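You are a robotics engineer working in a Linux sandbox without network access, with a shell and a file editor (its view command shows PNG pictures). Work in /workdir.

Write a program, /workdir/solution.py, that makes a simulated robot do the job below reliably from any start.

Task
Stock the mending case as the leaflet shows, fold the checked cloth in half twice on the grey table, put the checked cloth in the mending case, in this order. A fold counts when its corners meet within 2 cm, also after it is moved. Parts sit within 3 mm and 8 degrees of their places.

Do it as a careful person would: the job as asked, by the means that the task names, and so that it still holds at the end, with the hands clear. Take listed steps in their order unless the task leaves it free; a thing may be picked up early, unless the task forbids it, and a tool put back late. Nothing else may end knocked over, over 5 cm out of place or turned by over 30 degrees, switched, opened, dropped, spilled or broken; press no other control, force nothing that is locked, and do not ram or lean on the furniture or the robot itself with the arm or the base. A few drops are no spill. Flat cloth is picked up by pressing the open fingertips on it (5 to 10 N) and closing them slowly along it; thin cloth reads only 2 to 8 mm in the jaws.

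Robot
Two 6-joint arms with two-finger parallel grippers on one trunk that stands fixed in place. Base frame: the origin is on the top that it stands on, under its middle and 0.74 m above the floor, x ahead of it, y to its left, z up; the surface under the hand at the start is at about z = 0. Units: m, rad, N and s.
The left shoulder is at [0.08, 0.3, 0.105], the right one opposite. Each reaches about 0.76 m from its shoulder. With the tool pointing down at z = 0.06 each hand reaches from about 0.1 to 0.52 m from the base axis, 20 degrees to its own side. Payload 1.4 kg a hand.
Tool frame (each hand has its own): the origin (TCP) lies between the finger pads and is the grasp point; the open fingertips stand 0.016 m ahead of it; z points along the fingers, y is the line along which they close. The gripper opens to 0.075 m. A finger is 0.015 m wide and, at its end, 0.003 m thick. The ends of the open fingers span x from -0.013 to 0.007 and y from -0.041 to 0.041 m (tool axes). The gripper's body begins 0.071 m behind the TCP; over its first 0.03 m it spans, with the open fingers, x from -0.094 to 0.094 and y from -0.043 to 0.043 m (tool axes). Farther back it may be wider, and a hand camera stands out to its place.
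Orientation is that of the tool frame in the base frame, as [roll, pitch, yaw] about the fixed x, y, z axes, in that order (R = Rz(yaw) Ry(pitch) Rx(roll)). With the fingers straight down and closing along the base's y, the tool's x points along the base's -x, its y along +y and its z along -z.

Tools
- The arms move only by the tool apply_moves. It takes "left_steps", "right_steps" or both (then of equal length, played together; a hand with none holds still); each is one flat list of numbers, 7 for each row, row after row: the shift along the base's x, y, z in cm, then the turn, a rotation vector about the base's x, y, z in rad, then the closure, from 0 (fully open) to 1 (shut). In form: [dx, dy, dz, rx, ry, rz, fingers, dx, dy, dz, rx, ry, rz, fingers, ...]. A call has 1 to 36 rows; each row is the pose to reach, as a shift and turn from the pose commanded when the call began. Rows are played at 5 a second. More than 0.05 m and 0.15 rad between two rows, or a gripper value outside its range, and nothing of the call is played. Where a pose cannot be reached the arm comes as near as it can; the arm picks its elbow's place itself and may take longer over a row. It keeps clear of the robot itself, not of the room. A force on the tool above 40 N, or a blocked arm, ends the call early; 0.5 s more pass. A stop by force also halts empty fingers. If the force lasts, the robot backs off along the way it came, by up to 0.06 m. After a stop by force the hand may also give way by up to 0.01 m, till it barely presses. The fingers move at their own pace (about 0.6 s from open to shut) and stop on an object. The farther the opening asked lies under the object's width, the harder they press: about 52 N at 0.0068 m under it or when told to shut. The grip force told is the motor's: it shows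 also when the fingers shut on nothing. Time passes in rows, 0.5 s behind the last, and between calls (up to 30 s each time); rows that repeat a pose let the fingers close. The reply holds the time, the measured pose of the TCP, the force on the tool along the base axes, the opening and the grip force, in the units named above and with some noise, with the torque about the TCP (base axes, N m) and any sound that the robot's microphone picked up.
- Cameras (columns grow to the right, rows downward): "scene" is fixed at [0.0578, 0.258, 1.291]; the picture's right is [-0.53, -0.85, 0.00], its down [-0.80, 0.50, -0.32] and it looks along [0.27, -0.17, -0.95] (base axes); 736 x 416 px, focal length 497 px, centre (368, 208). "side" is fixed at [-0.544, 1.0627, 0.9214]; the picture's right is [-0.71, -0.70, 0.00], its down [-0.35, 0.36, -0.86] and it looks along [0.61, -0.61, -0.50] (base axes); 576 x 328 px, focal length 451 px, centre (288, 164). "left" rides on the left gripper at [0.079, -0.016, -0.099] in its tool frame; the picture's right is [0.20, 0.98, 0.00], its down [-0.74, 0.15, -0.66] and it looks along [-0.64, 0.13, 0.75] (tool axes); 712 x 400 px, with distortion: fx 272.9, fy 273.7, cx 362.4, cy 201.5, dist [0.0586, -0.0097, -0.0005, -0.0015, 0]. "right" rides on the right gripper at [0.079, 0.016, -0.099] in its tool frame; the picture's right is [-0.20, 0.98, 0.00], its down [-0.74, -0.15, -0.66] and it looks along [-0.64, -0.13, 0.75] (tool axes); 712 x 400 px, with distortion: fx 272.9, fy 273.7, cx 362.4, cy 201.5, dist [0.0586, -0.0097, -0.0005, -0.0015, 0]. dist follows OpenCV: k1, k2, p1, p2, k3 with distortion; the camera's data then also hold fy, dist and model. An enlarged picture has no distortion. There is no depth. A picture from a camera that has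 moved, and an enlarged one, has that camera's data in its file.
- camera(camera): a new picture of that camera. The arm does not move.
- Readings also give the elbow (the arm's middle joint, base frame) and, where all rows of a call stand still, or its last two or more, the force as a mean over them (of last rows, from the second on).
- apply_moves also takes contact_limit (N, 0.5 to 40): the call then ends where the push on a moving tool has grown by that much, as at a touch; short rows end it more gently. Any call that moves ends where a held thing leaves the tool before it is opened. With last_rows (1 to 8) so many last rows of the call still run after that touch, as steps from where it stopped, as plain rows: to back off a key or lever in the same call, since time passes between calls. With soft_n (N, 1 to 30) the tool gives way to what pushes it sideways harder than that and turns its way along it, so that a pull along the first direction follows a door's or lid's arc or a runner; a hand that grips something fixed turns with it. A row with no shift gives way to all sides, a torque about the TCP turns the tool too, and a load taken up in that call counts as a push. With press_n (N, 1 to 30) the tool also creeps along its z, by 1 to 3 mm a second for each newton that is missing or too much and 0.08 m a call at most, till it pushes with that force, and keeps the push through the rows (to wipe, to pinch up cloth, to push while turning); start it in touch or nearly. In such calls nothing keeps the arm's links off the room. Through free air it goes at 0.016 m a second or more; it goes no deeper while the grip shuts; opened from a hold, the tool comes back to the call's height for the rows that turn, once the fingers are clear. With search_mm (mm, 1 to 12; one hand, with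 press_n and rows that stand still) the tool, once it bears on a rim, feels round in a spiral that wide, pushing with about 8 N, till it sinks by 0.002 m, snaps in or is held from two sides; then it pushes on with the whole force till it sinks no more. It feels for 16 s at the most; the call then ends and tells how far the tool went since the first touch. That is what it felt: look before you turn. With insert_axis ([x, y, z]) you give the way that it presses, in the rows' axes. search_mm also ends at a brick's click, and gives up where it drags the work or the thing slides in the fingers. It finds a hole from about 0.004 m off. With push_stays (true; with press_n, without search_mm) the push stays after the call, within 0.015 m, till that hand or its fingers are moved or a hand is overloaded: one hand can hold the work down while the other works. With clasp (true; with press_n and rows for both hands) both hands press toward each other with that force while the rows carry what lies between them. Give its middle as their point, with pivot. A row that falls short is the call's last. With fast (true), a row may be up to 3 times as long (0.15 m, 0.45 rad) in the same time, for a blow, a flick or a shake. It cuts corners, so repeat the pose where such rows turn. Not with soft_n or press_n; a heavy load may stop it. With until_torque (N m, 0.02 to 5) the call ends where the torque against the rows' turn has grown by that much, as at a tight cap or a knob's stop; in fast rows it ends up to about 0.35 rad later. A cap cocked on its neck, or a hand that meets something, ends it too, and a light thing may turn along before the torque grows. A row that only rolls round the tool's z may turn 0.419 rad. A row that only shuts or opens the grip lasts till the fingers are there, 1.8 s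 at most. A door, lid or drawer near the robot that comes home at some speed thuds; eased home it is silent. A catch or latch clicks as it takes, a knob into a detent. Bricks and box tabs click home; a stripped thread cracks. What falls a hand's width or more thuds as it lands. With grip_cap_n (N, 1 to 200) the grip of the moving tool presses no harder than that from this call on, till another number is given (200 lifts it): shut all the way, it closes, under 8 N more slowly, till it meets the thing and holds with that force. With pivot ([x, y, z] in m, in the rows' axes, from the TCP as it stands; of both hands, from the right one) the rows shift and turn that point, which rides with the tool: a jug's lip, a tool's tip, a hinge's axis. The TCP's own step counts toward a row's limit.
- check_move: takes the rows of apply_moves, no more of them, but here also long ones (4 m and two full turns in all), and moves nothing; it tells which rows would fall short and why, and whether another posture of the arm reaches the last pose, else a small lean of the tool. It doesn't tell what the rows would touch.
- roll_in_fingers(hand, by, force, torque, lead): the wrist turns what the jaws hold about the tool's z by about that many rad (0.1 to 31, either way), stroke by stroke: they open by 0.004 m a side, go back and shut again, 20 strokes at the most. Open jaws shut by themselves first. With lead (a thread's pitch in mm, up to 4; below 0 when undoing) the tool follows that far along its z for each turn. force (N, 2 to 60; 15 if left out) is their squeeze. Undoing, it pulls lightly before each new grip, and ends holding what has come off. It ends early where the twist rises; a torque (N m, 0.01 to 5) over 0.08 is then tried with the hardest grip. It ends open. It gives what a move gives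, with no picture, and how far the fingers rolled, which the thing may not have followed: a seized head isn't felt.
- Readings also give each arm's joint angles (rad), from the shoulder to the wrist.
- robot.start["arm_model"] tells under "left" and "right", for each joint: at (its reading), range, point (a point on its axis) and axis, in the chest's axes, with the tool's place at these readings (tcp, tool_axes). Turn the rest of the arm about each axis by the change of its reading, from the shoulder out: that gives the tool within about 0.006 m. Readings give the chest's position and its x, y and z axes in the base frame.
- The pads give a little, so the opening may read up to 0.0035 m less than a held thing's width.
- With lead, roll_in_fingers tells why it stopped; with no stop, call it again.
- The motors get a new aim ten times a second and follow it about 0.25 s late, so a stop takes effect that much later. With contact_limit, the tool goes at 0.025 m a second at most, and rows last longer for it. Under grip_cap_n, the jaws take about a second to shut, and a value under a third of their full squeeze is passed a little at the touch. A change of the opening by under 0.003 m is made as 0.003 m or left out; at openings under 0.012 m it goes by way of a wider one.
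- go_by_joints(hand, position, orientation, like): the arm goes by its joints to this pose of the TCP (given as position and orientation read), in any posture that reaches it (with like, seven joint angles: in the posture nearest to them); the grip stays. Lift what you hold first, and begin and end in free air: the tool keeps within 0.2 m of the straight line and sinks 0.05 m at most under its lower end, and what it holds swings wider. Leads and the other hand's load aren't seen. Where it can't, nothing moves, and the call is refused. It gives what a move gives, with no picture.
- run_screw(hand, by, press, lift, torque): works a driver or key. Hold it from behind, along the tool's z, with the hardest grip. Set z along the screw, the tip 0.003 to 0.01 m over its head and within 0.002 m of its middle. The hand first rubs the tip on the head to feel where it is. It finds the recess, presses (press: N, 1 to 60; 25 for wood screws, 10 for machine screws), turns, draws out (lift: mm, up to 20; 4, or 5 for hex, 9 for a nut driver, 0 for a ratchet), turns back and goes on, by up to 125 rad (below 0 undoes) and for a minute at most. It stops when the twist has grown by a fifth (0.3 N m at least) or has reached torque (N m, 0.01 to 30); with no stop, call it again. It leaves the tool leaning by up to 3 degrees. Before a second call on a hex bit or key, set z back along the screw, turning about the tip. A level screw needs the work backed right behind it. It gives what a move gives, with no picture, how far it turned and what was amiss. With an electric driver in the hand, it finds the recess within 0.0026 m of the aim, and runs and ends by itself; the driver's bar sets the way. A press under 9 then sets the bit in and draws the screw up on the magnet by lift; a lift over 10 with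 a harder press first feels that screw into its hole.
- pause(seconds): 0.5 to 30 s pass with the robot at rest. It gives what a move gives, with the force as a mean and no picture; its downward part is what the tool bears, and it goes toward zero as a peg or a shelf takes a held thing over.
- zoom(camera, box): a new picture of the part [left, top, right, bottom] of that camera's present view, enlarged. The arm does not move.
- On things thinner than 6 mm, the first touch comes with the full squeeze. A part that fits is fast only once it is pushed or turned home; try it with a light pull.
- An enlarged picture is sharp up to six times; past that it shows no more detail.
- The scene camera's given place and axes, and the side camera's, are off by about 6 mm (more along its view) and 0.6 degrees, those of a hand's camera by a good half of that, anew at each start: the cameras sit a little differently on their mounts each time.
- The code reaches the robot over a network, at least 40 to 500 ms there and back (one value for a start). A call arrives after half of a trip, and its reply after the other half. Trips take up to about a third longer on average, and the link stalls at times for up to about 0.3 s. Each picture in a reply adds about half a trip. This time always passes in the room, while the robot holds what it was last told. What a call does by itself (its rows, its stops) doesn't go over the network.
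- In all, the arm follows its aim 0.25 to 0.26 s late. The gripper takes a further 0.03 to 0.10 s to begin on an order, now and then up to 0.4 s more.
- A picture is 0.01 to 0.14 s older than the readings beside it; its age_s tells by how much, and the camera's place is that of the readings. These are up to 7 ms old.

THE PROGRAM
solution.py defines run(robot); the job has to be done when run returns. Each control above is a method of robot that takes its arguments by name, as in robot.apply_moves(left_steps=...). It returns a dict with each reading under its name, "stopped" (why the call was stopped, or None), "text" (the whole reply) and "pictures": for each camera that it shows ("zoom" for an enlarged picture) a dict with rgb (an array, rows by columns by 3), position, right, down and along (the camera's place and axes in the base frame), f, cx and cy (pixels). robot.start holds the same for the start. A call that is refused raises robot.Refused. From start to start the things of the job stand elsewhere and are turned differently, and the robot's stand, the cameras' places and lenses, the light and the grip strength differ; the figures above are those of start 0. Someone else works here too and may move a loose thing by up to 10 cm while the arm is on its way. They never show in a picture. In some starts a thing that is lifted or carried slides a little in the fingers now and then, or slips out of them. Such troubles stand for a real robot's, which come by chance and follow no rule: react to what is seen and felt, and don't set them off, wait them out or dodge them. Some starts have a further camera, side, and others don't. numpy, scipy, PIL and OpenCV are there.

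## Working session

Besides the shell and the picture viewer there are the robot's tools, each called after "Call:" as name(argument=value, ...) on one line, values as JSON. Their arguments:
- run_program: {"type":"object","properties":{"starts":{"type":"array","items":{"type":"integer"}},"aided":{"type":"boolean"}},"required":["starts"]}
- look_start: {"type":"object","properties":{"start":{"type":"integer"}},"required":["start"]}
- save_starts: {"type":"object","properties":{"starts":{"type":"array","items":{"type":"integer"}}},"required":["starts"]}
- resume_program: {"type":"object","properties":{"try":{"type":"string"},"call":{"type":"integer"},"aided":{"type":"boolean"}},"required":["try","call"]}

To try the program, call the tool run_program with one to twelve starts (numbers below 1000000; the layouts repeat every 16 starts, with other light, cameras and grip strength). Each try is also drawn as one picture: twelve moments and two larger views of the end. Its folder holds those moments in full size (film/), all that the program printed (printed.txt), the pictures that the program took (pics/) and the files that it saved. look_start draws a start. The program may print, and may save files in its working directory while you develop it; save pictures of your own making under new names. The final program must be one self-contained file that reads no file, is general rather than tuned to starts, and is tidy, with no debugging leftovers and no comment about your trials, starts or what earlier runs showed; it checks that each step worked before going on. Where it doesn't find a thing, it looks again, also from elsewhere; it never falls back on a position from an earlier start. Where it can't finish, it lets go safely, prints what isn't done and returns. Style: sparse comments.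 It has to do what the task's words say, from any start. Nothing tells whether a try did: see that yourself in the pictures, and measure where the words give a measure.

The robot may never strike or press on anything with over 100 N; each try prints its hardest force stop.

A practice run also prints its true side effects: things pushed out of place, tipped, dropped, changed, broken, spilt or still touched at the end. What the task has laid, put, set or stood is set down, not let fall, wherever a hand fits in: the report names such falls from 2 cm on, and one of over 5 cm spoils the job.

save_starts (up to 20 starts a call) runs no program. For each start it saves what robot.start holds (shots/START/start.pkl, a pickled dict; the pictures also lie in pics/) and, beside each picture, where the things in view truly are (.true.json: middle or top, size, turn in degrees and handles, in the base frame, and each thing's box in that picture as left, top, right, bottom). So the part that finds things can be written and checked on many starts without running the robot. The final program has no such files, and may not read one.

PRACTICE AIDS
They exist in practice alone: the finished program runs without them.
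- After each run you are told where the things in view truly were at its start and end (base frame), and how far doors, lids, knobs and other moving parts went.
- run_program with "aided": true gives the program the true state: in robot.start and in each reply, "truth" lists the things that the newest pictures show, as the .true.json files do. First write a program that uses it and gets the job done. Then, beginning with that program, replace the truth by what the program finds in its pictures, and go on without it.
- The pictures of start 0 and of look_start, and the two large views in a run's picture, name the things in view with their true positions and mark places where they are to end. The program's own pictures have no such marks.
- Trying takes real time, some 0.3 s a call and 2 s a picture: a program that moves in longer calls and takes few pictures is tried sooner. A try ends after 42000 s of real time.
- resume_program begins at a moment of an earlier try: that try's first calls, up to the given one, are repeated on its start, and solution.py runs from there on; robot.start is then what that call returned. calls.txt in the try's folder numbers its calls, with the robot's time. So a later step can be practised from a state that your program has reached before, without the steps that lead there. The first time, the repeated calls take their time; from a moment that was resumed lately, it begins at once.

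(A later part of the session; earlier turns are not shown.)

Call:
run_program(starts=[0,2,6,9,13,29,45,61,77,93,109,125], aided=true)

```text
start 0: the program ran to its end; ended at 807 s after 394 calls; force stops 0; side effects: none; picture: runs/150_start0/film.png
truly, at the start (base frame, m): cotton spool middle [0.608, -0.289, 0.017], turned -85.0 degrees; cotton spool middle [0.57, -0.341, 0.017], turned -99.0 degrees; cotton spool middle [0.171, -0.197, 0.017], turned 55.0 degrees; cotton spool middle [0.337, -0.315, 0.017], turned 88.0 degrees; cotton spool middle [0.617, -0.213, 0.017], turned -111.0 degrees; pin pot middle [0.293, -0.381, 0.013], turned 149.0 degrees; thimble middle [0.333, -0.47, 0.011], turned -112.0 degrees; needle tube middle [0.398, -0.299, 0.031], turned 33.0 degrees; tape measure middle [0.475, -0.467, 0.008], turned -158.0 degrees; checked cloth middle [0.386, 0.232, 0.001], its own corners [[0.227, 0.417, 0.002], [0.205, 0.084, 0.001], [0.536, 0.055, 0.001], [0.559, 0.388, 0.001]], 100% lying open; grey table top [0.348, 0.08, 0.0], turned -90.0 degrees; mending case top [0.441, -0.142, 0.005], turned -90.0 degrees; mending case middle [0.398, -0.142, 0.017], turned -90.0 degrees; mending kit leaflet middle [0.647, 0.203, 0.143], turned -90.0 degrees
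truly, at the end (base frame, m): cotton spool middle [0.608, -0.289, 0.017], turned -85.0 degrees; cotton spool middle [0.57, -0.341, 0.017], turned -99.0 degrees; cotton spool middle [0.171, -0.197, 0.017], turned 55.0 degrees; cotton spool middle [0.337, -0.315, 0.017], turned 88.0 degrees; cotton spool middle [0.617, -0.213, 0.017], turned -111.0 degrees; pin pot middle [0.293, -0.381, 0.013], turned 149.0 degrees; thimble middle [0.333, -0.47, 0.011], turned -112.0 degrees; needle tube middle [0.398, -0.299, 0.031], turned 33.0 degrees; tape measure middle [0.475, -0.467, 0.008], turned -158.0 degrees; checked cloth middle [0.301, 0.127, 0.003], its own corners [[0.463, 0.089, 0.001], [0.14, 0.043, 0.001], [0.141, 0.068, 0.003], [0.461, 0.063, 0.018]], 50% lying open; grey table top [0.348, 0.08, 0.0], turned -90.0 degrees; mending case top [0.441, -0.142, 0.005], turned -90.0 degrees; mending kit leaflet middle [0.647, 0.203, 0.143], turned -90.0 degrees; mending case middle [0.398, -0.142, 0.017], turned -90.0 degrees

start 2: the program ran to its end; ended at 350 s after 218 calls; force stops 0; side effects: none; picture: runs/150_start2/film.png
truly, at the start (base frame, m): cotton spool middle [0.306, -0.59, 0.017], turned 42.0 degrees; cotton spool middle [0.118, -0.582, 0.017], turned -128.0 degrees; cotton spool middle [0.396, -0.587, 0.017], turned -150.0 degrees; cotton spool middle [-0.015, -0.398, 0.017], turned 23.0 degrees; cotton spool middle [0.114, -0.524, 0.017], turned 66.0 degrees; pin pot middle [0.403, -0.642, 0.013], turned 72.0 degrees; thimble middle [0.24, -0.616, 0.011], turned 137.0 degrees; needle tube middle [0.537, -0.478, 0.031], turned -17.0 degrees; tape measure middle [0.127, -0.659, 0.008], turned 171.0 degrees; checked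 cloth middle [0.277, -0.04, 0.001], its own corners [[0.059, 0.07, 0.002], [0.166, -0.246, 0.001], [0.483, -0.146, 0.001], [0.377, 0.17, 0.001]], 100% lying open; grey table top [0.298, -0.17, 0.0], turned -90.0 degrees; mending case top [0.391, -0.392, 0.005], turned -90.0 degrees; mending case middle [0.348, -0.392, 0.017], turned -90.0 degrees; mending kit leaflet middle [0.613, -0.023, 0.143], turned -88.0 degrees
truly, at the end (base frame, m): cotton spool middle [0.306, -0.59, 0.017], turned 42.0 degrees; cotton spool middle [0.118, -0.582, 0.017], turned -128.0 degrees; cotton spool middle [0.396, -0.587, 0.017], turned -150.0 degrees; cotton spool middle [-0.015, -0.398, 0.017], turned 23.0 degrees; cotton spool middle [0.114, -0.524, 0.017], turned 66.0 degrees; pin pot middle [0.403, -0.642, 0.013], turned 72.0 degrees; thimble middle [0.24, -0.616, 0.011], turned 137.0 degrees; needle tube middle [0.537, -0.478, 0.031], turned -17.0 degrees; tape measure middle [0.127, -0.659, 0.008], turned 171.0 degrees; checked cloth middle [0.334, -0.008, 0.006], its own corners [[0.288, -0.104, 0.011], [0.265, -0.097, 0.001], [0.263, -0.096, 0.003], [0.278, -0.1, 0.011]], 28% lying open; grey table top [0.298, -0.17, 0.0], turned -90.0 degrees; mending case top [0.391, -0.392, 0.005], turned -90.0 degrees; mending case middle [0.348, -0.392, 0.017], turned -90.0 degrees; mending kit leaflet middle [0.613, -0.023, 0.143], turned -88.0 degrees

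start 6: the program ran to its end; ended at 446 s after 300 calls; force stops 0; side effects: none; picture: runs/150_start6/film.png
truly, at the start (base frame, m): cotton spool middle [0.381, -0.362, 0.017], turned -148.0 degrees; cotton spool middle [0.199, -0.219, 0.017], turned 176.0 degrees; cotton spool middle [0.358, -0.48, 0.017], turned -150.0 degrees; cotton spool middle [0.137, -0.377, 0.017], turned 28.0 degrees; cotton spool middle [0.444, -0.449, 0.017], turned 179.0 degrees; pin pot middle [0.237, -0.303, 0.013], turned 19.0 degrees; thimble middle [0.129, -0.243, 0.011], turned -41.0 degrees; needle tube middle [0.496, -0.3, 0.031], turned -67.0 degrees; tape measure middle [0.555, -0.318, 0.008], turned -37.0 degrees; checked cloth middle [0.4, 0.235, 0.001], its own corners [[0.222, 0.401, 0.002], [0.237, 0.067, 0.001], [0.569, 0.076, 0.001], [0.554, 0.409, 0.001]], 100% lying open; grey table top [0.348, 0.08, 0.0], turned -90.0 degrees; mending case top [0.441, -0.142, 0.005], turned -90.0 degrees; mending case middle [0.398, -0.142, 0.017], turned -90.0 degrees; mending kit leaflet middle [0.666, 0.253, 0.143], turned -89.0 degrees
truly, at the end (base frame, m): cotton spool middle [0.381, -0.362, 0.017], turned -148.0 degrees; cotton spool middle [0.199, -0.219, 0.017], turned 176.0 degrees; cotton spool middle [0.358, -0.48, 0.017], turned -150.0 degrees; cotton spool middle [0.137, -0.377, 0.017], turned 28.0 degrees; pin pot middle [0.237, -0.303, 0.013], turned 19.0 degrees; thimble middle [0.129, -0.243, 0.011], turned -41.0 degrees; needle tube middle [0.496, -0.3, 0.031], turned -67.0 degrees; tape measure middle [0.555, -0.318, 0.008], turned -37.0 degrees; checked cloth middle [0.321, 0.147, 0.005], its own corners [[0.269, 0.049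, 0.01], [0.271, 0.056, 0.001], [0.26, 0.059, 0.001], [0.263, 0.054, 0.007]], 28% lying open; grey table top [0.348, 0.08, 0.0], turned -90.0 degrees; mending case top [0.441, -0.142, 0.005], turned -90.0 degrees; mending case middle [0.398, -0.142, 0.017], turned -90.0 degrees

start 9: the program ran to its end; ended at 404 s after 219 calls; force stops 0; side effects: none; picture: runs/150_start9/film.png
truly, at the start (base frame, m): cotton spool middle [0.367, -0.557, 0.017], turned -92.0 degrees; cotton spool middle [0.422, -0.606, 0.017], turned 103.0 degrees; cotton spool middle [0.454, -0.67, 0.017], turned 170.0 degrees; cotton spool middle [0.14, -0.508, 0.017], turned 2.0 degrees; cotton spool middle [0.188, -0.489, 0.017], turned 12.0 degrees; pin pot middle [0.661, -0.443, 0.013], turned 84.0 degrees; thimble middle [0.395, -0.515, 0.011], turned 91.0 degrees; needle tube middle [0.45, -0.559, 0.031], turned -173.0 degrees; tape measure middle [0.298, -0.525, 0.008], turned -175.0 degrees; checked cloth middle [0.336, 0.042, 0.001], its own corners [[0.105, 0.118, 0.002], [0.256, -0.179, 0.001], [0.555, -0.034, 0.001], [0.404, 0.264, 0.001]], 100% lying open; grey table top [0.348, -0.12, 0.0], turned -90.0 degrees; mending case top [0.441, -0.342, 0.005], turned -90.0 degrees; mending kit leaflet middle [0.66, 0.069, 0.143], turned -92.0 degrees; mending case middle [0.398, -0.342, 0.017], turned -90.0 degrees
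truly, at the end (base frame, m): cotton spool middle [0.367, -0.557, 0.017], turned -92.0 degrees; cotton spool middle [0.422, -0.606, 0.017], turned 103.0 degrees; cotton spool middle [0.454, -0.67, 0.017], turned 170.0 degrees; cotton spool middle [0.14, -0.508, 0.017], turned 2.0 degrees; cotton spool middle [0.188, -0.489, 0.017], turned 12.0 degrees; pin pot middle [0.661, -0.443, 0.013], turned 84.0 degrees; thimble middle [0.395, -0.515, 0.011], turned 91.0 degrees; needle tube middle [0.45, -0.559, 0.031], turned -173.0 degrees; tape measure middle [0.298, -0.525, 0.008], turned -175.0 degrees; checked cloth middle [0.33, 0.023, 0.007], its own corners [[0.254, -0.042, 0.015], [0.266, -0.059, 0.001], [0.261, -0.061, 0.002], [0.246, -0.059, 0.011]], 27% lying open; grey table top [0.348, -0.12, 0.0], turned -90.0 degrees; mending case top [0.441, -0.342, 0.005], turned -90.0 degrees; mending case middle [0.398, -0.342, 0.017], turned -90.0 degrees; mending kit leaflet middle [0.66, 0.069, 0.143], turned -92.0 degrees

start 13: the program ran to its end; ended at 376 s after 224 calls; force stops 0; side effects: none; picture: runs/150_start13/film.png
truly, at the start (base frame, m): cotton spool middle [0.056, -0.473, 0.017], turned -27.0 degrees; cotton spool middle [0.288, -0.62, 0.017], turned 107.0 degrees; cotton spool middle [0.468, -0.498, 0.017], turned 150.0 degrees; cotton spool middle [0.14, -0.47, 0.017], turned 128.0 degrees; cotton spool middle [0.198, -0.545, 0.017], turned -156.0 degrees; pin pot middle [0.396, -0.567, 0.013], turned 113.0 degrees; thimble middle [0.585, -0.343, 0.011], turned 150.0 degrees; needle tube middle [0.487, -0.581, 0.031], turned -117.0 degrees; tape measure middle [0.256, -0.475, 0.008], turned 70.0 degrees;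 checked cloth middle [0.334, 0.066, 0.001], its own corners [[0.168, 0.244, 0.002], [0.159, -0.089, 0.001], [0.491, -0.105, 0.001], [0.5, 0.229, 0.001]], 100% lying open; grey table top [0.298, -0.07, 0.0], turned -90.0 degrees; mending case top [0.391, -0.292, 0.005], turned -90.0 degrees; mending kit leaflet middle [0.613, 0.055, 0.143], turned -87.0 degrees
truly, at the end (base frame, m): cotton spool middle [0.056, -0.473, 0.017], turned -27.0 degrees; cotton spool middle [0.288, -0.62, 0.017], turned 107.0 degrees; cotton spool middle [0.468, -0.498, 0.017], turned 150.0 degrees; cotton spool middle [0.198, -0.545, 0.017], turned -156.0 degrees; pin pot middle [0.396, -0.567, 0.013], turned 113.0 degrees; thimble middle [0.585, -0.343, 0.011], turned 150.0 degrees; needle tube middle [0.487, -0.581, 0.031], turned -117.0 degrees; tape measure middle [0.256, -0.475, 0.008], turned 70.0 degrees; checked cloth middle [0.294, 0.055, 0.005], its own corners [[0.254, -0.01, 0.006], [0.214, -0.01, 0.001], [0.206, -0.007, 0.003], [0.207, -0.019, 0.01]], 26% lying open; grey table top [0.298, -0.07, 0.0], turned -90.0 degrees; mending case top [0.391, -0.292, 0.005], turned -90.0 degrees; mending case middle [0.348, -0.292, 0.017], turned -90.0 degrees; mending kit leaflet middle [0.613, 0.055, 0.143], turned -87.0 degrees

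start 29: the program ran to its end; ended at 362 s after 220 calls; force stops 0; side effects: none; picture: runs/150_start29/film.png
truly, at the start (base frame, m): cotton spool middle [0.056, -0.473, 0.017], turned -27.0 degrees; cotton spool middle [0.288, -0.62, 0.017], turned 107.0 degrees; cotton spool middle [0.468, -0.498, 0.017], turned 150.0 degrees; cotton spool middle [0.14, -0.47, 0.017], turned 128.0 degrees; cotton spool middle [0.198, -0.545, 0.017], turned -156.0 degrees; pin pot middle [0.396, -0.567, 0.013], turned 113.0 degrees; thimble middle [0.585, -0.343, 0.011], turned 150.0 degrees; needle tube middle [0.487, -0.581, 0.031], turned -117.0 degrees; tape measure middle [0.256, -0.475, 0.008], turned 70.0 degrees; checked cloth middle [0.334, 0.066, 0.001], its own corners [[0.168, 0.244, 0.002], [0.159, -0.089, 0.001], [0.491, -0.105, 0.001], [0.5, 0.229, 0.001]], 100% lying open; grey table top [0.298, -0.07, 0.0], turned -90.0 degrees; mending case top [0.391, -0.292, 0.005], turned -90.0 degrees; mending kit leaflet middle [0.613, 0.055, 0.143], turned -87.0 degrees
truly, at the end (base frame, m): cotton spool middle [0.056, -0.473, 0.017], turned -27.0 degrees; cotton spool middle [0.288, -0.62, 0.017], turned 107.0 degrees; cotton spool middle [0.468, -0.498, 0.017], turned 150.0 degrees; cotton spool middle [0.14, -0.47, 0.017], turned 128.0 degrees; cotton spool middle [0.198, -0.545, 0.017], turned -156.0 degrees; pin pot middle [0.396, -0.567, 0.013], turned 113.0 degrees; thimble middle [0.585, -0.343, 0.011], turned 150.0 degrees; needle tube middle [0.487, -0.581, 0.031], turned -117.0 degrees; tape measure middle [0.256, -0.475, 0.008], turned 70.0 degrees; checked cloth middle [0.308, 0.041, 0.004], its own corners [[0.249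, -0.051, 0.011], [0.248, -0.044, 0.001], [0.24, -0.048, 0.002], [0.242, -0.052, 0.009]], 28% lying open; grey table top [0.298, -0.07, 0.0], turned -90.0 degrees; mending case top [0.391, -0.292, 0.005], turned -90.0 degrees; mending case middle [0.348, -0.292, 0.017], turned -90.0 degrees; mending kit leaflet middle [0.613, 0.055, 0.143], turned -87.0 degrees

start 45: the program ran to its end; ended at 352 s after 224 calls; force stops 0; side effects: none; picture: runs/150_start45/film.png
truly, at the start (base frame, m): cotton spool middle [0.056, -0.473, 0.017], turned -27.0 degrees; cotton spool middle [0.288, -0.62, 0.017], turned 107.0 degrees; cotton spool middle [0.468, -0.498, 0.017], turned 150.0 degrees; cotton spool middle [0.14, -0.47, 0.017], turned 128.0 degrees; cotton spool middle [0.198, -0.545, 0.017], turned -156.0 degrees; pin pot middle [0.396, -0.567, 0.013], turned 113.0 degrees; thimble middle [0.585, -0.343, 0.011], turned 150.0 degrees; needle tube middle [0.487, -0.581, 0.031], turned -117.0 degrees; tape measure middle [0.256, -0.475, 0.008], turned 70.0 degrees; checked cloth middle [0.334, 0.066, 0.001], its own corners [[0.168, 0.244, 0.002], [0.159, -0.089, 0.001], [0.491, -0.105, 0.001], [0.5, 0.229, 0.001]], 100% lying open; grey table top [0.298, -0.07, 0.0], turned -90.0 degrees; mending case top [0.391, -0.292, 0.005], turned -90.0 degrees; mending kit leaflet middle [0.613, 0.055, 0.143], turned -87.0 degrees
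truly, at the end (base frame, m): cotton spool middle [0.056, -0.473, 0.017], turned -27.0 degrees; cotton spool middle [0.288, -0.62, 0.017], turned 107.0 degrees; cotton spool middle [0.468, -0.498, 0.017], turned 150.0 degrees; pin pot middle [0.396, -0.567, 0.013], turned 113.0 degrees; thimble middle [0.585, -0.343, 0.011], turned 150.0 degrees; needle tube middle [0.487, -0.581, 0.031], turned -117.0 degrees; tape measure middle [0.256, -0.475, 0.008], turned 70.0 degrees; checked cloth middle [0.322, 0.057, 0.005], its own corners [[0.267, -0.041, 0.01], [0.266, -0.03, 0.001], [0.255, -0.026, 0.001], [0.259, -0.035, 0.008]], 28% lying open; grey table top [0.298, -0.07, 0.0], turned -90.0 degrees; mending case top [0.391, -0.292, 0.005], turned -90.0 degrees; mending case middle [0.348, -0.292, 0.017], turned -90.0 degrees; mending kit leaflet middle [0.613, 0.055, 0.143], turned -87.0 degrees

start 61: the program ran to its end; ended at 374 s after 225 calls; force stops 0; side effects: none; picture: runs/150_start61/film.png
truly, at the start (base frame, m): cotton spool middle [0.056, -0.473, 0.017], turned -27.0 degrees; cotton spool middle [0.288, -0.62, 0.017], turned 107.0 degrees; cotton spool middle [0.468, -0.498, 0.017], turned 150.0 degrees; cotton spool middle [0.14, -0.47, 0.017], turned 128.0 degrees; cotton spool middle [0.198, -0.545, 0.017], turned -156.0 degrees; pin pot middle [0.396, -0.567, 0.013], turned 113.0 degrees; thimble middle [0.585, -0.343, 0.011], turned 150.0 degrees; needle tube middle [0.487, -0.581, 0.031], turned -117.0 degrees; tape measure middle [0.256, -0.475, 0.008], turned 70.0 degrees; checked cloth middle [0.334, 0.066, 0.001], its own corners [[0.168, 0.244, 0.002], [0.159, -0.089, 0.001], [0.491, -0.105, 0.001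], [0.5, 0.229, 0.001]], 100% lying open; grey table top [0.298, -0.07, 0.0], turned -90.0 degrees; mending case top [0.391, -0.292, 0.005], turned -90.0 degrees; mending kit leaflet middle [0.613, 0.055, 0.143], turned -87.0 degrees
truly, at the end (base frame, m): cotton spool middle [0.056, -0.473, 0.017], turned -27.0 degrees; cotton spool middle [0.288, -0.62, 0.017], turned 107.0 degrees; cotton spool middle [0.468, -0.498, 0.017], turned 150.0 degrees; cotton spool middle [0.14, -0.47, 0.017], turned 128.0 degrees; cotton spool middle [0.198, -0.545, 0.017], turned -156.0 degrees; pin pot middle [0.396, -0.567, 0.013], turned 113.0 degrees; thimble middle [0.585, -0.343, 0.011], turned 150.0 degrees; needle tube middle [0.487, -0.581, 0.031], turned -117.0 degrees; tape measure middle [0.256, -0.475, 0.008], turned 70.0 degrees; checked cloth middle [0.322, 0.043, 0.004], its own corners [[0.268, -0.054, 0.01], [0.252, -0.043, 0.001], [0.247, -0.041, 0.001], [0.246, -0.039, 0.007]], 28% lying open; grey table top [0.298, -0.07, 0.0], turned -90.0 degrees; mending case top [0.391, -0.292, 0.005], turned -90.0 degrees; mending case middle [0.348, -0.292, 0.017], turned -90.0 degrees; mending kit leaflet middle [0.613, 0.055, 0.143], turned -87.0 degrees

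start 77: the program ran to its end; ended at 338 s after 221 calls; force stops 0; side effects: none; picture: runs/150_start77/film.png
truly, at the start (base frame, m): cotton spool middle [0.056, -0.473, 0.017], turned -27.0 degrees; cotton spool middle [0.288, -0.62, 0.017], turned 107.0 degrees; cotton spool middle [0.468, -0.498, 0.017], turned 150.0 degrees; cotton spool middle [0.14, -0.47, 0.017], turned 128.0 degrees; cotton spool middle [0.198, -0.545, 0.017], turned -156.0 degrees; pin pot middle [0.396, -0.567, 0.013], turned 113.0 degrees; thimble middle [0.585, -0.343, 0.011], turned 150.0 degrees; needle tube middle [0.487, -0.581, 0.031], turned -117.0 degrees; tape measure middle [0.256, -0.475, 0.008], turned 70.0 degrees; checked cloth middle [0.334, 0.066, 0.001], its own corners [[0.168, 0.244, 0.002], [0.159, -0.089, 0.001], [0.491, -0.105, 0.001], [0.5, 0.229, 0.001]], 100% lying open; grey table top [0.298, -0.07, 0.0], turned -90.0 degrees; mending case top [0.391, -0.292, 0.005], turned -90.0 degrees; mending kit leaflet middle [0.613, 0.055, 0.143], turned -87.0 degrees
truly, at the end (base frame, m): cotton spool middle [0.056, -0.473, 0.017], turned -27.0 degrees; cotton spool middle [0.288, -0.62, 0.017], turned 107.0 degrees; cotton spool middle [0.468, -0.498, 0.017], turned 150.0 degrees; cotton spool middle [0.198, -0.545, 0.017], turned -156.0 degrees; pin pot middle [0.396, -0.567, 0.013], turned 113.0 degrees; thimble middle [0.585, -0.343, 0.011], turned 150.0 degrees; needle tube middle [0.487, -0.581, 0.031], turned -117.0 degrees; tape measure middle [0.256, -0.475, 0.008], turned 70.0 degrees; checked cloth middle [0.327, 0.055, 0.005], its own corners [[0.272, -0.007, 0.004], [0.261, -0.034, 0.001], [0.253, -0.037, 0.001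], [0.28, -0.035, 0.01]], 28% lying open; grey table top [0.298, -0.07, 0.0], turned -90.0 degrees; mending case top [0.391, -0.292, 0.005], turned -90.0 degrees; mending case middle [0.348, -0.292, 0.017], turned -90.0 degrees; mending kit leaflet middle [0.613, 0.055, 0.143], turned -87.0 degrees

start 93: the program ran to its end; ended at 358 s after 226 calls; force stops 0; side effects: none; picture: runs/150_start93/film.png
truly, at the start (base frame, m): cotton spool middle [0.056, -0.473, 0.017], turned -27.0 degrees; cotton spool middle [0.288, -0.62, 0.017], turned 107.0 degrees; cotton spool middle [0.468, -0.498, 0.017], turned 150.0 degrees; cotton spool middle [0.14, -0.47, 0.017], turned 128.0 degrees; cotton spool middle [0.198, -0.545, 0.017], turned -156.0 degrees; pin pot middle [0.396, -0.567, 0.013], turned 113.0 degrees; thimble middle [0.585, -0.343, 0.011], turned 150.0 degrees; needle tube middle [0.487, -0.581, 0.031], turned -117.0 degrees; tape measure middle [0.256, -0.475, 0.008], turned 70.0 degrees; checked cloth middle [0.334, 0.066, 0.001], its own corners [[0.168, 0.244, 0.002], [0.159, -0.089, 0.001], [0.491, -0.105, 0.001], [0.5, 0.229, 0.001]], 100% lying open; grey table top [0.298, -0.07, 0.0], turned -90.0 degrees; mending case top [0.391, -0.292, 0.005], turned -90.0 degrees; mending kit leaflet middle [0.613, 0.055, 0.143], turned -87.0 degrees
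truly, at the end (base frame, m): cotton spool middle [0.056, -0.473, 0.017], turned -27.0 degrees; cotton spool middle [0.288, -0.62, 0.017], turned 107.0 degrees; cotton spool middle [0.468, -0.498, 0.017], turned 150.0 degrees; cotton spool middle [0.14, -0.47, 0.017], turned 128.0 degrees; cotton spool middle [0.198, -0.545, 0.017], turned -156.0 degrees; pin pot middle [0.396, -0.567, 0.013], turned 113.0 degrees; thimble middle [0.585, -0.343, 0.011], turned 150.0 degrees; needle tube middle [0.487, -0.581, 0.031], turned -117.0 degrees; tape measure middle [0.256, -0.475, 0.008], turned 70.0 degrees; checked cloth middle [0.321, 0.055, 0.007], its own corners [[0.268, -0.033, 0.011], [0.26, -0.027, 0.001], [0.261, -0.036, 0.001], [0.253, -0.034, 0.02]], 27% lying open; grey table top [0.298, -0.07, 0.0], turned -90.0 degrees; mending case top [0.391, -0.292, 0.005], turned -90.0 degrees; mending case middle [0.348, -0.292, 0.017], turned -90.0 degrees; mending kit leaflet middle [0.613, 0.055, 0.143], turned -87.0 degrees

start 109: the program ran to its end; ended at 333 s after 221 calls; force stops 0; side effects: none; picture: runs/150_start109/film.png
truly, at the start (base frame, m): cotton spool middle [0.056, -0.473, 0.017], turned -27.0 degrees; cotton spool middle [0.288, -0.62, 0.017], turned 107.0 degrees; cotton spool middle [0.468, -0.498, 0.017], turned 150.0 degrees; cotton spool middle [0.14, -0.47, 0.017], turned 128.0 degrees; cotton spool middle [0.198, -0.545, 0.017], turned -156.0 degrees; pin pot middle [0.396, -0.567, 0.013], turned 113.0 degrees; thimble middle [0.585, -0.343, 0.011], turned 150.0 degrees; needle tube middle [0.487, -0.581, 0.031], turned -117.0 degrees; tape measure middle [0.256, -0.475, 0.008], turned 70.0 degrees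; checked cloth middle [0.334, 0.066, 0.001], its own corners [[0.168, 0.244, 0.002], [0.159, -0.089, 0.001], [0.491, -0.105, 0.001], [0.5, 0.229, 0.001]], 100% lying open; grey table top [0.298, -0.07, 0.0], turned -90.0 degrees; mending case top [0.391, -0.292, 0.005], turned -90.0 degrees; mending kit leaflet middle [0.613, 0.055, 0.143], turned -87.0 degrees
truly, at the end (base frame, m): cotton spool middle [0.056, -0.473, 0.017], turned -27.0 degrees; cotton spool middle [0.288, -0.62, 0.017], turned 107.0 degrees; cotton spool middle [0.468, -0.498, 0.017], turned 150.0 degrees; cotton spool middle [0.14, -0.47, 0.017], turned 128.0 degrees; cotton spool middle [0.198, -0.545, 0.017], turned -156.0 degrees; pin pot middle [0.396, -0.567, 0.013], turned 113.0 degrees; thimble middle [0.585, -0.343, 0.011], turned 150.0 degrees; needle tube middle [0.487, -0.581, 0.031], turned -117.0 degrees; tape measure middle [0.256, -0.475, 0.008], turned 70.0 degrees; checked cloth middle [0.322, 0.053, 0.004], its own corners [[0.257, -0.026, 0.015], [0.25, -0.023, 0.001], [0.245, -0.029, 0.001], [0.243, -0.019, 0.017]], 28% lying open; grey table top [0.298, -0.07, 0.0], turned -90.0 degrees; mending case top [0.391, -0.292, 0.005], turned -90.0 degrees; mending case middle [0.348, -0.292, 0.017], turned -90.0 degrees; mending kit leaflet middle [0.613, 0.055, 0.143], turned -87.0 degrees

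start 125: the program ran to its end; ended at 343 s after 225 calls; force stops 0; side effects: none; picture: runs/150_start125/film.png
truly, at the start (base frame, m): cotton spool middle [0.056, -0.473, 0.017], turned -27.0 degrees; cotton spool middle [0.288, -0.62, 0.017], turned 107.0 degrees; cotton spool middle [0.468, -0.498, 0.017], turned 150.0 degrees; cotton spool middle [0.14, -0.47, 0.017], turned 128.0 degrees; cotton spool middle [0.198, -0.545, 0.017], turned -156.0 degrees; pin pot middle [0.396, -0.567, 0.013], turned 113.0 degrees; thimble middle [0.585, -0.343, 0.011], turned 150.0 degrees; needle tube middle [0.487, -0.581, 0.031], turned -117.0 degrees; tape measure middle [0.256, -0.475, 0.008], turned 70.0 degrees; checked cloth middle [0.334, 0.066, 0.001], its own corners [[0.168, 0.244, 0.002], [0.159, -0.089, 0.001], [0.491, -0.105, 0.001], [0.5, 0.229, 0.001]], 100% lying open; grey table top [0.298, -0.07, 0.0], turned -90.0 degrees; mending case top [0.391, -0.292, 0.005], turned -90.0 degrees; mending kit leaflet middle [0.613, 0.055, 0.143], turned -87.0 degrees; mending case middle [0.348, -0.292, 0.017], turned -90.0 degrees
truly, at the end (base frame, m): cotton spool middle [0.056, -0.473, 0.017], turned -27.0 degrees; cotton spool middle [0.288, -0.62, 0.017], turned 107.0 degrees; cotton spool middle [0.468, -0.498, 0.017], turned 150.0 degrees; cotton spool middle [0.14, -0.47, 0.017], turned 128.0 degrees; cotton spool middle [0.198, -0.545, 0.017], turned -156.0 degrees; pin pot middle [0.396, -0.567, 0.013], turned 113.0 degrees; thimble middle [0.585, -0.343, 0.011], turned 150.0 degrees; needle tube middle [0.487, -0.581, 0.031], turned -117.0 degrees; tape measure middle [0.256, -0.475, 0.008], turned 70.0 degrees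; checked cloth middle [0.31, 0.046, 0.005], its own corners [[0.239, -0.035, 0.021], [0.238, -0.033, 0.001], [0.229, -0.034, 0.002], [0.232, -0.031, 0.017]], 28% lying open; grey table top [0.298, -0.07, 0.0], turned -90.0 degrees; mending case top [0.391, -0.292, 0.005], turned -90.0 degrees; mending case middle [0.348, -0.292, 0.017], turned -90.0 degrees; mending kit leaflet middle [0.613, 0.055, 0.143], turned -87.0 degrees
```

```bash
cd /workdir; ./h1 150; grep -E "cloth|TROUBLE|GAP|slide" runs/150_start0/log.txt | cut -c1-190 | head -24
```

```text
== start0 0.0 3.4 03:18,-14 12:-7,-4
the fingers did not catch the cloth [('persist', 2429), ('fold_twice', 2284), ('fold', 2276), ('make', 2098), ('take_up', 1958)]
the fingers did not catch the cloth [('persist', 2429), ('fold_twice', 2284), ('fold', 2276), ('make', 2098), ('take_up', 1958)]
the fingers did not catch the cloth [('persist', 2429), ('fold_twice', 2284), ('fold', 2276), ('make', 2098), ('take_up', 1958)]
the fingers did not catch the cloth [('persist', 2429), ('fold_twice', 2284), ('fold', 2276), ('make', 2098), ('take_up', 1958)]
Trouble('the fingers did not catch the cloth') [('run', 2610), ('persist', 2434), ('persist', 2429), ('fold_twice', 2284), ('fold', 2276), ('make', 20
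== start109 2.7 2.5 03:0,-11 12:4,-3
ask -10,2 g0.0 z11,16,2,1 | 8,0,12 > 10,-2,12 | -5,5,14 > -3,6,16 | 12 5,6 b -14,-10 M17>18
ask -12,4 g0.0 z11,15,2,1 | 10,-1,12 > 9,0,14 | -3,6,16 > -4,7,16 | 12 5,6 b -14,-12 M18>19
== start125 3.0 2.6 03:-2,-14 12:-2,-5
ask -8,8 g0.4 z17,14,2,1 | 5,-4,11 > 6,-2,16 | -2,-2,9 > -1,2,13 | 12 9,1 b -17,-18 M14>19
ask -7,2 g0.7 z17,14,2,1 | 6,-2,16 > 5,-2,19 | -1,2,13 > -1,3,15 | 12 9,1 b -19,-14 M19>21
== start13 3.0 2.8 03:-4,-13 12:-7,-7
ask -8,9 g2.6 z9,9,1,1 | 7,-10,12 > 41,5,6 | -2,-5,8 > -2,-13,7 | 12 8,9 b -19,-15 M20>47
ask -41,-11 g3.8 z7,13,4,1 | 41,7,6 > 44,-4,4 | -1,-13,7 > -4,-10,8 | 12 8,-3 b -45,5 M47>48
== start2 3.1 2.8 03:-1,-12 12:-2,-5
ask -18,3 g0.8 z11,10,2,1 | 22,-4,10 > 22,-7,10 | 11,-4,10 > 11,-6,10 | 12 2,-1 b -13,-13 M25>26
ask -18,5 g0.3 z10,9,2,1 | 22,-7,10 > 22,-13,9 | 11,-6,10 > 13,-6,9 | 12 2,-1 b -14,-13 M26>27
== start29 2.6 2.7 03:5,-15 12:-1,-7
ask -8,8 g0.0 z11,9,2,1 | 4,-5,10 > 5,-5,9 | -3,-5,8 > -2,-6,7 | 12 7,2 b -13,-12 M12>12
ask -8,8 g0.0 z11,8,2,1 | 5,-5,9 > 4,-6,10 | -2,-6,7 > -3,-6,8 | 12 9,3 b -12,-11 M12>13
== start45 2.9 2.9 03:-3,-14 12:-10,-7
ask -8,8 g0.0 z10,9,1,1 | 2,-6,11 > 1,-8,9 | -2,-5,7 > -2,-6,8 | 12 10,-6 b -14,-12 M16>16
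ask -8,8 g0.0 z10,9,1,1 | 1,-8,9 > 5,-14,9 | -2,-6,8 > -3,-7,7 | 12 10,-6 b -16,-15 M16>21
== start6 4.3 2.5 03:-2,-14 12:-9,-6
ask -8,8 g0.0 z9,7,1,1 | 4,-4,9 > 1,-6,9 | -4,-2,7 > -4,-2,7 | 12 10,-4 b -11,-11 M14>14
ask -8,8 g0.0 z9,7,1,1 | 1,-6,9 > 2,-9,9 | -4,-2,7 > -3,-3,6 | 12 10,-5 b -14,-12 M14>16
== start61 3.6 2.7 03:-8,-12 12:-7,-5
ask -21,8 g0.0 z12,7,1,1 | 20,-7,12 > 19,-11,9 | -2,3,8 > -3,3,7 | 12 6,-2 b -18,-18 M26>27
ask -20,12 g0.9 z13,6,1,1 | 19,-11,9 > 17,-14,9 | -3,3,7 > -3,3,6 | 12 5,-3 b -17,-14 M27>27
== start77 1.9 2.9 03:0,-15 12:-3,-6
ask -9,-7 g2.9 z7,7,2,1 | 14,6,12 > 14,6,8 | 13,-3,9 > 21,1,7 | 12 9,3 b -8,-3 M21>26
ask -7,-5 g2.9 z9,10,2,1 | 13,6,8 > 20,25,3 | 21,1,7 > 23,-4,9 | 12 8,1 b -6,-2 M26>36
== start9 2.6 2.6 03:0,-10 12:-2,-4
ask 0,-17 g0.3 z11,8,2,1 | -6,17,10 > -7,19,10 | -19,1,2 > -17,3,10 | 12 5,0 b -15,-6 M22>23
ask 3,-18 g0.0 z14,10,2,1 | -8,18,10 > -8,19,14 | -17,2,10 > -17,2,10 | 12 5,2 b -20,-16 M23>25
== start93 2.5 1.9 03:4,-11 12:3,-3
ask -15,3 g0.4 z10,21,1,1 | 12,-3,10 > 12,-1,9 | -8,-2,19 > -7,-1,20 | 12 2,10 b -15,-14 M22>22
ask -14,1 g0.0 z10,21,1,1 | 12,-1,9 > 7,-3,10 | -7,-1,20 > -8,-1,19 | 12 1,9 b -12,-9 M22>21
10 16s  cloth sheet [387. 234.] -0.09 [347. 341.] 0.92 | 227,417,2 205,84,1 536,55,1 559,388,1 | max 0 0.002 1.0
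21 44s  slide [0.3    0.1698 0.    ] 0.0938 left right [0.36 0.35 0.26 0.29] [0.36 0.11 0.28 0.05] expect sheet [308. 176.] -0.01 [347. 341.] 0.92
29 57s  cloth sheet [308. 175.] -0.02 [345. 340.] 0.93 | 136,346,2 137,12,1 470,9,1 465,343,1 | max 0 0.002 1.0
50 102s  GAP 2.6 2.2
88 176s  cloth sheet [369. 199.] 0.03 [165. 338.] 0.90 | 03:18,-14 z1,13 12:-7,-4 z1,9 | max 25 0.022 0.48
99 203s  slide [0.285  0.1348 0.    ] -1.6049 left [0.4  0.07 0.13 0.09] expect sheet [251. 160.] -1.12 [165. 338.] 0.90
103 211s  cloth sheet [251. 160.] -1.15 [171. 335.] 0.93 | 03:-12,-5 z1,12 12:-15,25 z1,2 | max 29 0.019 0.52
119 248s  slide [0.285  0.1348 0.    ] -0.4204 left [0.33 0.25 0.39 0.19] expect sheet [282. 138.] -1.52 [171. 335.] 0.93
122 254s  cloth sheet [281. 138.] -1.52 [172. 332.] 0.91 | 03:-10,-31 z3,13 12:-5,28 z1,2 | max 34 0.022 0.5
142 299s  GAP 0.0 3.4
152 319s  GAP 0.0 3.4
162 338s  GAP 0.0 3.4
172 359s  GAP 0.0 3.4
172 359s  TROUBLE the fingers did not catch the cloth [('persist', 2429), ('fold_twice', 2284), ('fold', 2276), ('make', 2098), ('take_up', 1958)]
186 384s  cloth sheet [289. 136.] -1.53 [171. 331.] 0.92 | 03:-6,-28 z1,6 12:-4,29 z1,2 | max 29 0.018 0.5
205 427s  GAP 0.0 2.9
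215 447s  GAP 0.0 2.9
225 467s  GAP 0.0 2.9
235 487s  GAP 0.0 2.9
235 487s  TROUBLE the fingers did not catch the cloth [('persist', 2429), ('fold_twice', 2284), ('fold', 2276), ('make', 2098), ('take_up', 1958)]
249 512s  cloth sheet [293. 135.] -1.52 [170. 331.] 0.92 | 03:-7,-26 z1,12 12:-4,28 z1,2 | max 29 0.018 0.5
268 555s  GAP 0.0 3.4
278 575s  GAP 0.0 3.4
288 595s  GAP 0.0 3.4
```

```bash
cd /workdir
python3 -c "import matplotlib; print(matplotlib.__version__)"; cat t74.py; grep -E " (now|GAP|NOTE|held|corner)" runs/150_start61/log.txt | sed -n '/ready2/,$p' | head -3;  sed -n '/STATE ready2/,/STATE fold2/p' runs/150_start61/log.txt | grep -E " (now|GAP|NOTE|held|corner|cloth)" | cut -c1-150
```

```text
import pickle,numpy as np,re
A=pickle.load(open('v/land.pkl','rb'))
f=lambda v:','.join('%d'%round(x*1000) for x in v)
vec=lambda ws:np.array([[float(x) for x in w.split(',')] for w in ws if w!='|'])/1000
for r in sorted(A,key=lambda r:r['E'][0,0]-r['E'][3,0]):
    L=open('runs/'+r['d']+'/log.txt').read(); P=vec(re.findall(r'now pressed (.*)',L)[-1].split()); S=vec(re.findall(r'now shut (.*)',L)[-1].split()); g=re.findall(r'GAP \S+ (\S+)',L)[-1]
    print(r['d'].replace('_start','/')[1:],'R'*('roll' in L.split('\n')[[i for i,l in enumerate(L.split('\n')) if 'VAR' in l][0]]),'t'+f(r['tip'][:1]),'g'+g,'in'+f((P[5]-P[[0,3]])[:,1]),'dp'+f((P[[0,3]]-P[5])[:,0]+.02),'s'+f((S[0]-S[5])),f((S[3]-S[5])[1:]),'>',f(r['E'][0]),f(r['E'][3]))
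111 188s  corner l see_corners
112 188s  corner r see_corners 0:2,0,1 3:-11,6,3
112 188s  NOTE width 158.0
116 196s  now pressed 465,-23,1 134,-38,1 129,-32,3 453,-20,3 | 436,117,3 448,4,2
118 201s  now shut 445,-10,15 146,-42,1 142,-36,4 444,-9,30 | 428,115,4 441,6,3
119 204s  GAP 3.6 2.7
121 206s  now lift 419,-13,85 147,-42,1 143,-37,4 417,-8,102 | 400,112,79 415,7,78
125 214s  now low 364,12,59 265,-15,1 261,-10,4 356,20,73 | 363,137,52 364,32,50
127 214s  corner r see_corners 1:4,5,1 2:0,10,4
127 214s  held r0:14,-3,-0 r3:0,0,-11 gaps 3.3 2.7
132 223s  corner r see_corners 1:3,3,1 2:-1,7,4
133 223s  NOTE roll -57.9 16.3 -23.6
137 231s  corner r see_corners 1:2,4,1 2:-3,8,3
138 231s  NOTE roll -40.2 3.4 -33.1
143 244s  now down 292,2,28 257,-13,1 253,-10,2 283,7,41 | 285,126,16 291,20,17
148 247s  now wide 284,-4,21 257,-13,1 253,-10,3 272,-6,35 | 281,129,14 288,16,16
150 250s  now open 276,-12,11 257,-13,1 253,-11,2 253,-8,8 | 258,129,55 263,12,47
158 261s  now open 290,-15,11 272,-13,1 267,-11,2 267,-9,9 | 282,134,51 289,25,48
166 265s  corner r see_corners 0:25,1,11 1:7,2,1 2:2,4,2 3:2,6,9
175 283s  now open 296,-7,13 278,-3,1 273,-1,2 273,1,9 | 287,11,46 480,-291,153
180 290s  cloth sheet [347.  84.] 0.10 [179. 173.] 0.93 | @286,-8 3:-23,8,-4 2:-23,6,-11 1:-18,4,-12 | max 26 0.024 0.28Traceback (most recent call last):
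  File "<string>", line 1, in <module>
    import matplotlib; print(matplotlib.__version__)
    ^^^^^^^^^^^^^^^^^
ModuleNotFoundError: No module named 'matplotlib'
```

```bash
cd /workdir && cat > plot.py <<'E'
import numpy as np,cv2
def scatter(pairs,cols=4,W=260,H=200,path='v/a.png'):
    T=[]
    for name,x,y in pairs:
        im=np.full((H,W,3),255,np.uint8); x=np.array(x,float); y=np.array(y,float)
        lo,hi=np.percentile(x,[0,100]); l2,h2=np.percentile(y,[0,100])
        px=lambda v:int(28+(v-lo)/(hi-lo+1e-9)*(W-38)); py=lambda v:int(H-18-(v-l2)/(h2-l2+1e-9)*(H-36))
        def ticks(a,b):
            s=10**np.floor(np.log10((b-a)/2+1e-9)); s*=next(k for k in (1,2,5,10) if (b-a)/(s*k)<=6); return np.arange(np.ceil(a/s)*s,b,s)
        for t in ticks(lo,hi): cv2.line(im,(px(t),16),(px(t),H-16),(225,)*3); cv2.putText(im,'%g'%round(t,3),(px(t)-8,H-4),0,.33,(0,0,0))
        for t in ticks(l2,h2): cv2.line(im,(26,py(t)),(W-8,py(t)),(225,)*3); cv2.putText(im,'%g'%round(t,3),(1,py(t)+3),0,.33,(0,0,0))
        R=np.random.default_rng(0)
        for a,b in zip(x,y): cv2.circle(im,(px(a)+int(R.integers(-2,3)),py(b)),2,(200,40,0),-1)
        cv2.putText(im,f'{name} r={np.corrcoef(x,y)[0,1]:.2f}',(30,11),0,.42,(0,0,200)); T.append(im)
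    T+=[T[0]*0+255]*(-len(T)%cols)
    cv2.imwrite(path,np.vstack([np.hstack(T[i:i+cols]) for i in range(0,len(T),cols)]))
E
cat > t78.py <<'E'
import sys,os,re,numpy as np
from plot import scatter
vec=lambda s:np.array([[float(x) for x in w.split(',')] for w in s.split() if w!='|'])
def rows(g):
  R=[]
  for r in sorted(os.listdir('runs')):
    if not re.match(g,r) or not os.path.exists(f'runs/{r}/log.txt'): continue
    t=open(f'runs/{r}/log.txt').read()
    if 'STATE fold2' not in t or 'now pressed' not in t: continue
    t=t[:t.index('STATE fold2')]; t=t[t.rindex('STATE ready2'):]
    m=re.findall(r'@\S+ 3:(\S+) 2:(\S+) 1:(\S+) \| max (\d+)',t)
    if not m: continue
    m=m[-1]; d=np.array([[0,0,0]]+[[float(x) for x in w.split(',')] for w in m[:3]]); d-=d[2:].mean(0)
    P,S,Dn=[vec(re.findall(f'now {k} (.*)',t)[0]) for k in ('pressed','shut','down')]; g2=re.findall(r'GAP (\S+) (\S+)',t)[0]
    if float(g2[1])<1.3: continue
    R.append(dict(run=r,dp0=P[0,0]-P[5,0]+20,dp3=P[3,0]-P[5,0]+20,in0=P[5,1]-P[0,1],in3=P[5,1]-P[3,1],din=P[0,1]-P[3,1],ddp=P[0,0]-P[3,0],pz3=P[3,2],tip=S[5,0]-P[5,0],ltip=S[4,0]-P[4,0],pull=S[1,0]-P[1,0],gap=float(g2[1]),lgap=float(g2[0]),
      sz0=S[0,2]-S[5,2],sz3=S[3,2]-S[5,2],sx0=S[0,0]-S[5,0],sy0=S[0,1]-S[5,1],split=d[0,0]-d[1,0],sy=d[0,1]-d[1,1],x0=d[0,0],y0=d[0,1],z0=d[0,2],x3=d[1,0],y3=d[1,1],z3=d[1,2],M=int(m[3]),land=Dn[5,0]-Dn[1:3,0].mean(),landy=Dn[5,1]-Dn[1:3,1].mean()))
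  return {k:np.array([r[k] for r in R]) for k in R[0]}
if __name__=='__main__':
    D=rows(sys.argv[1]); print(len(D['run']))
    scatter([(f'{y} vs {x}',eval(x,{},D),eval(y,{},D)) for y,xs in [a.split(':') for a in sys.argv[2:]] for x in xs.split(',')])
E
python3 t78.py '14[1235-9]|150' split:dp0,dp3,ddp,in0,in3,din,pz3,tip,pull,gap,sz0,sz3-dp3
```

```text
99
```

View /workdir/v/a.png

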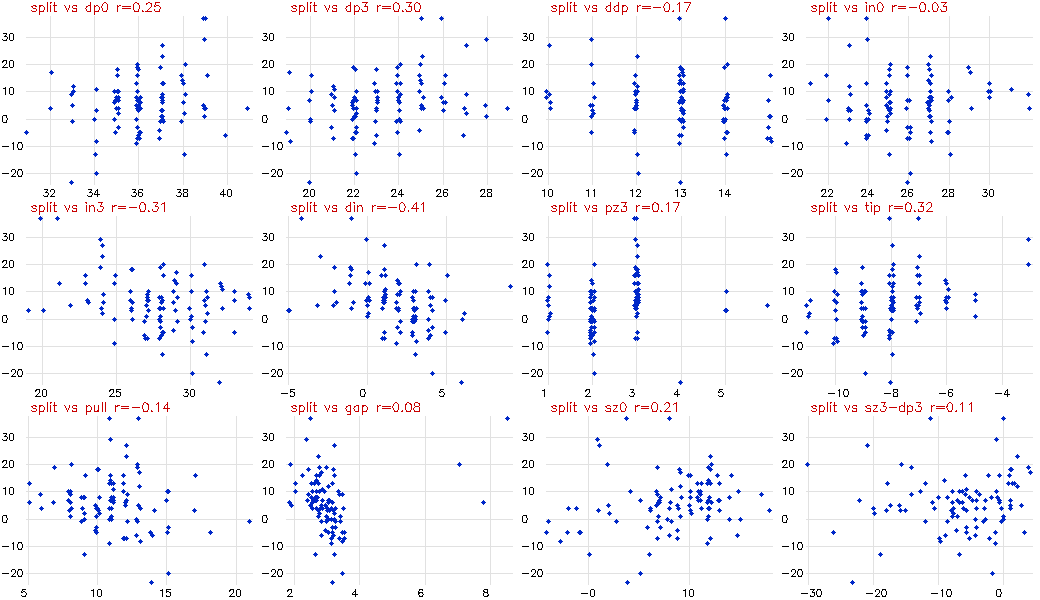

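```bash
cd /workdir && cat > e.py <<'E'
from ed import *
sub('7_cloth.py',"""        depth = .031 + .001 * self.LAYERS
""","""        depth = .031 + .001 * self.LAYERS
        if self.LAYERS == 2: depth = T.get('depth', depth)  #D
        lead = T.get('lead', 0) * (self.LAYERS - 1) * self.onward
""")
sub('7_cloth.py',"""        squeeze(self.rig, {arm: lambda gap, arm=arm: arm.pressing(tool(arm, 0, gap), PINCH_FORCE) for arm in arms}, opening)
""","""        poses = {arm: lambda gap, arm=arm: arm.pressing(shifted(tool(arm, 0, gap), lead), PINCH_FORCE) for arm in arms}
        self.rig.play({arm: ([posed(opening)], None) for arm, posed in poses.items()})
        dev_now(self.rig, 'loaded')  #D
        squeeze(self.rig, poses, opening)
""")
sub('7_cloth.py',"-.0022 / max(gap, .025), -gap)","-T.get('step', .0022) / max(gap, .025), -gap)")
E
python3 e.py
cat > x/var.py <<'E'
_S=[0,2,6,9,13,29,45,61,77,93,109,125]
VAR={n:dict(lead=.011, depth=(.033,.029)[i%2], look=1) for i,n in enumerate(_S)}
E
cat x/c19.py; python3 bx.py x/var.py x/c19.py; python3 -u mock.py 0 2 | tail -5; python3 t78.py '14[1235-9]|150' 'z0:gap.clip(0,4)' 2>/dev/null; python3 - <<'E'
import sys; sys.path.insert(0,'/workdir')
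from t78 import *
D=rows('14[1235689]|150')
for lo,hi in ((0,2.35),(2.35,2.75),(2.75,2.95),(2.95,3.15),(3.15,4),(4,10)):
    k=(D['gap']>lo)&(D['gap']<=hi); print(lo,hi,k.sum(),' '.join(f"{n} {D[n][k].mean():.0f}±{D[n][k].std():.0f}" for n in ('split','sy','z0','z3','sz0','dp0','tip','pull','M')))
E
```

```text
def run(robot):
  try:
    n,rig=ready(robot); T.update(now=1,room=1); T.update(VAR.get(n,{})); dev('VAR',VAR.get(n)); virtual_parts(rig); f=Folder(rig)
    f.persist(f.fold_twice)
  except Exception as e: dev('CRASH',repr(e),[(x.name,x.lineno) for x in traceback.extract_tb(e.__traceback__)])
2593 lines
85 189s  TIGHT r ['make', 'take_up', 'pinch', 'squeeze'] -3 [ 0.41 -0.08  0.02] own 218 range 0.64
86 193s  TIGHT r ['make', 'take_up', 'pinch', 'carry'] 0 [ 0.4  -0.08  0.02] own 216 range 0.63
== 2
16 26s  slide [0.3    0.0378 0.    ] -0.2 left right [0.29 0.11 0.29 0.16] [ 0.29 -0.13  0.25 -0.07] expect sheet [302.  31.] 0.03 [340. 340.] 0.93
67 149s  slide [0.285  0.0028 0.    ] -1.5708 left right [0.32 0.17 0.4  0.  ] [ 0.32 -0.07  0.16  0.  ] expect sheet [288.   3.] -1.50 [166. 333.] 1.00
99
0 2.35 5 split 11±5 sy -3±4 z0 12±4 z3 12±4 sz0 6±4 dp0 36±1 tip -7±2 pull 10±3 M 22±3
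2.35 2.75 26 split 10±9 sy -0±7 z0 10±2 z3 9±3 sz0 11±3 dp0 36±2 tip -7±2 pull 10±2 M 17±6
2.75 2.95 11 split 7±7 sy 2±7 z0 10±2 z3 9±2 sz0 9±3 dp0 36±2 tip -8±1 pull 11±2 M 18±3
2.95 3.15 14 split 3±5 sy 3±6 z0 10±3 z3 10±3 sz0 8±5 dp0 36±2 tip -9±1 pull 11±2 M 14±3
3.15 4 29 split -1±10 sy 3±7 z0 12±6 z3 10±5 sz0 6±6 dp0 36±2 tip -9±1 pull 12±3 M 20±7
4 10 2 split 22±16 sy 6±7 z0 12±4 z3 4±2 sz0 6±2 dp0 38±0 tip -7±1 pull 12±0 M 28±10
```

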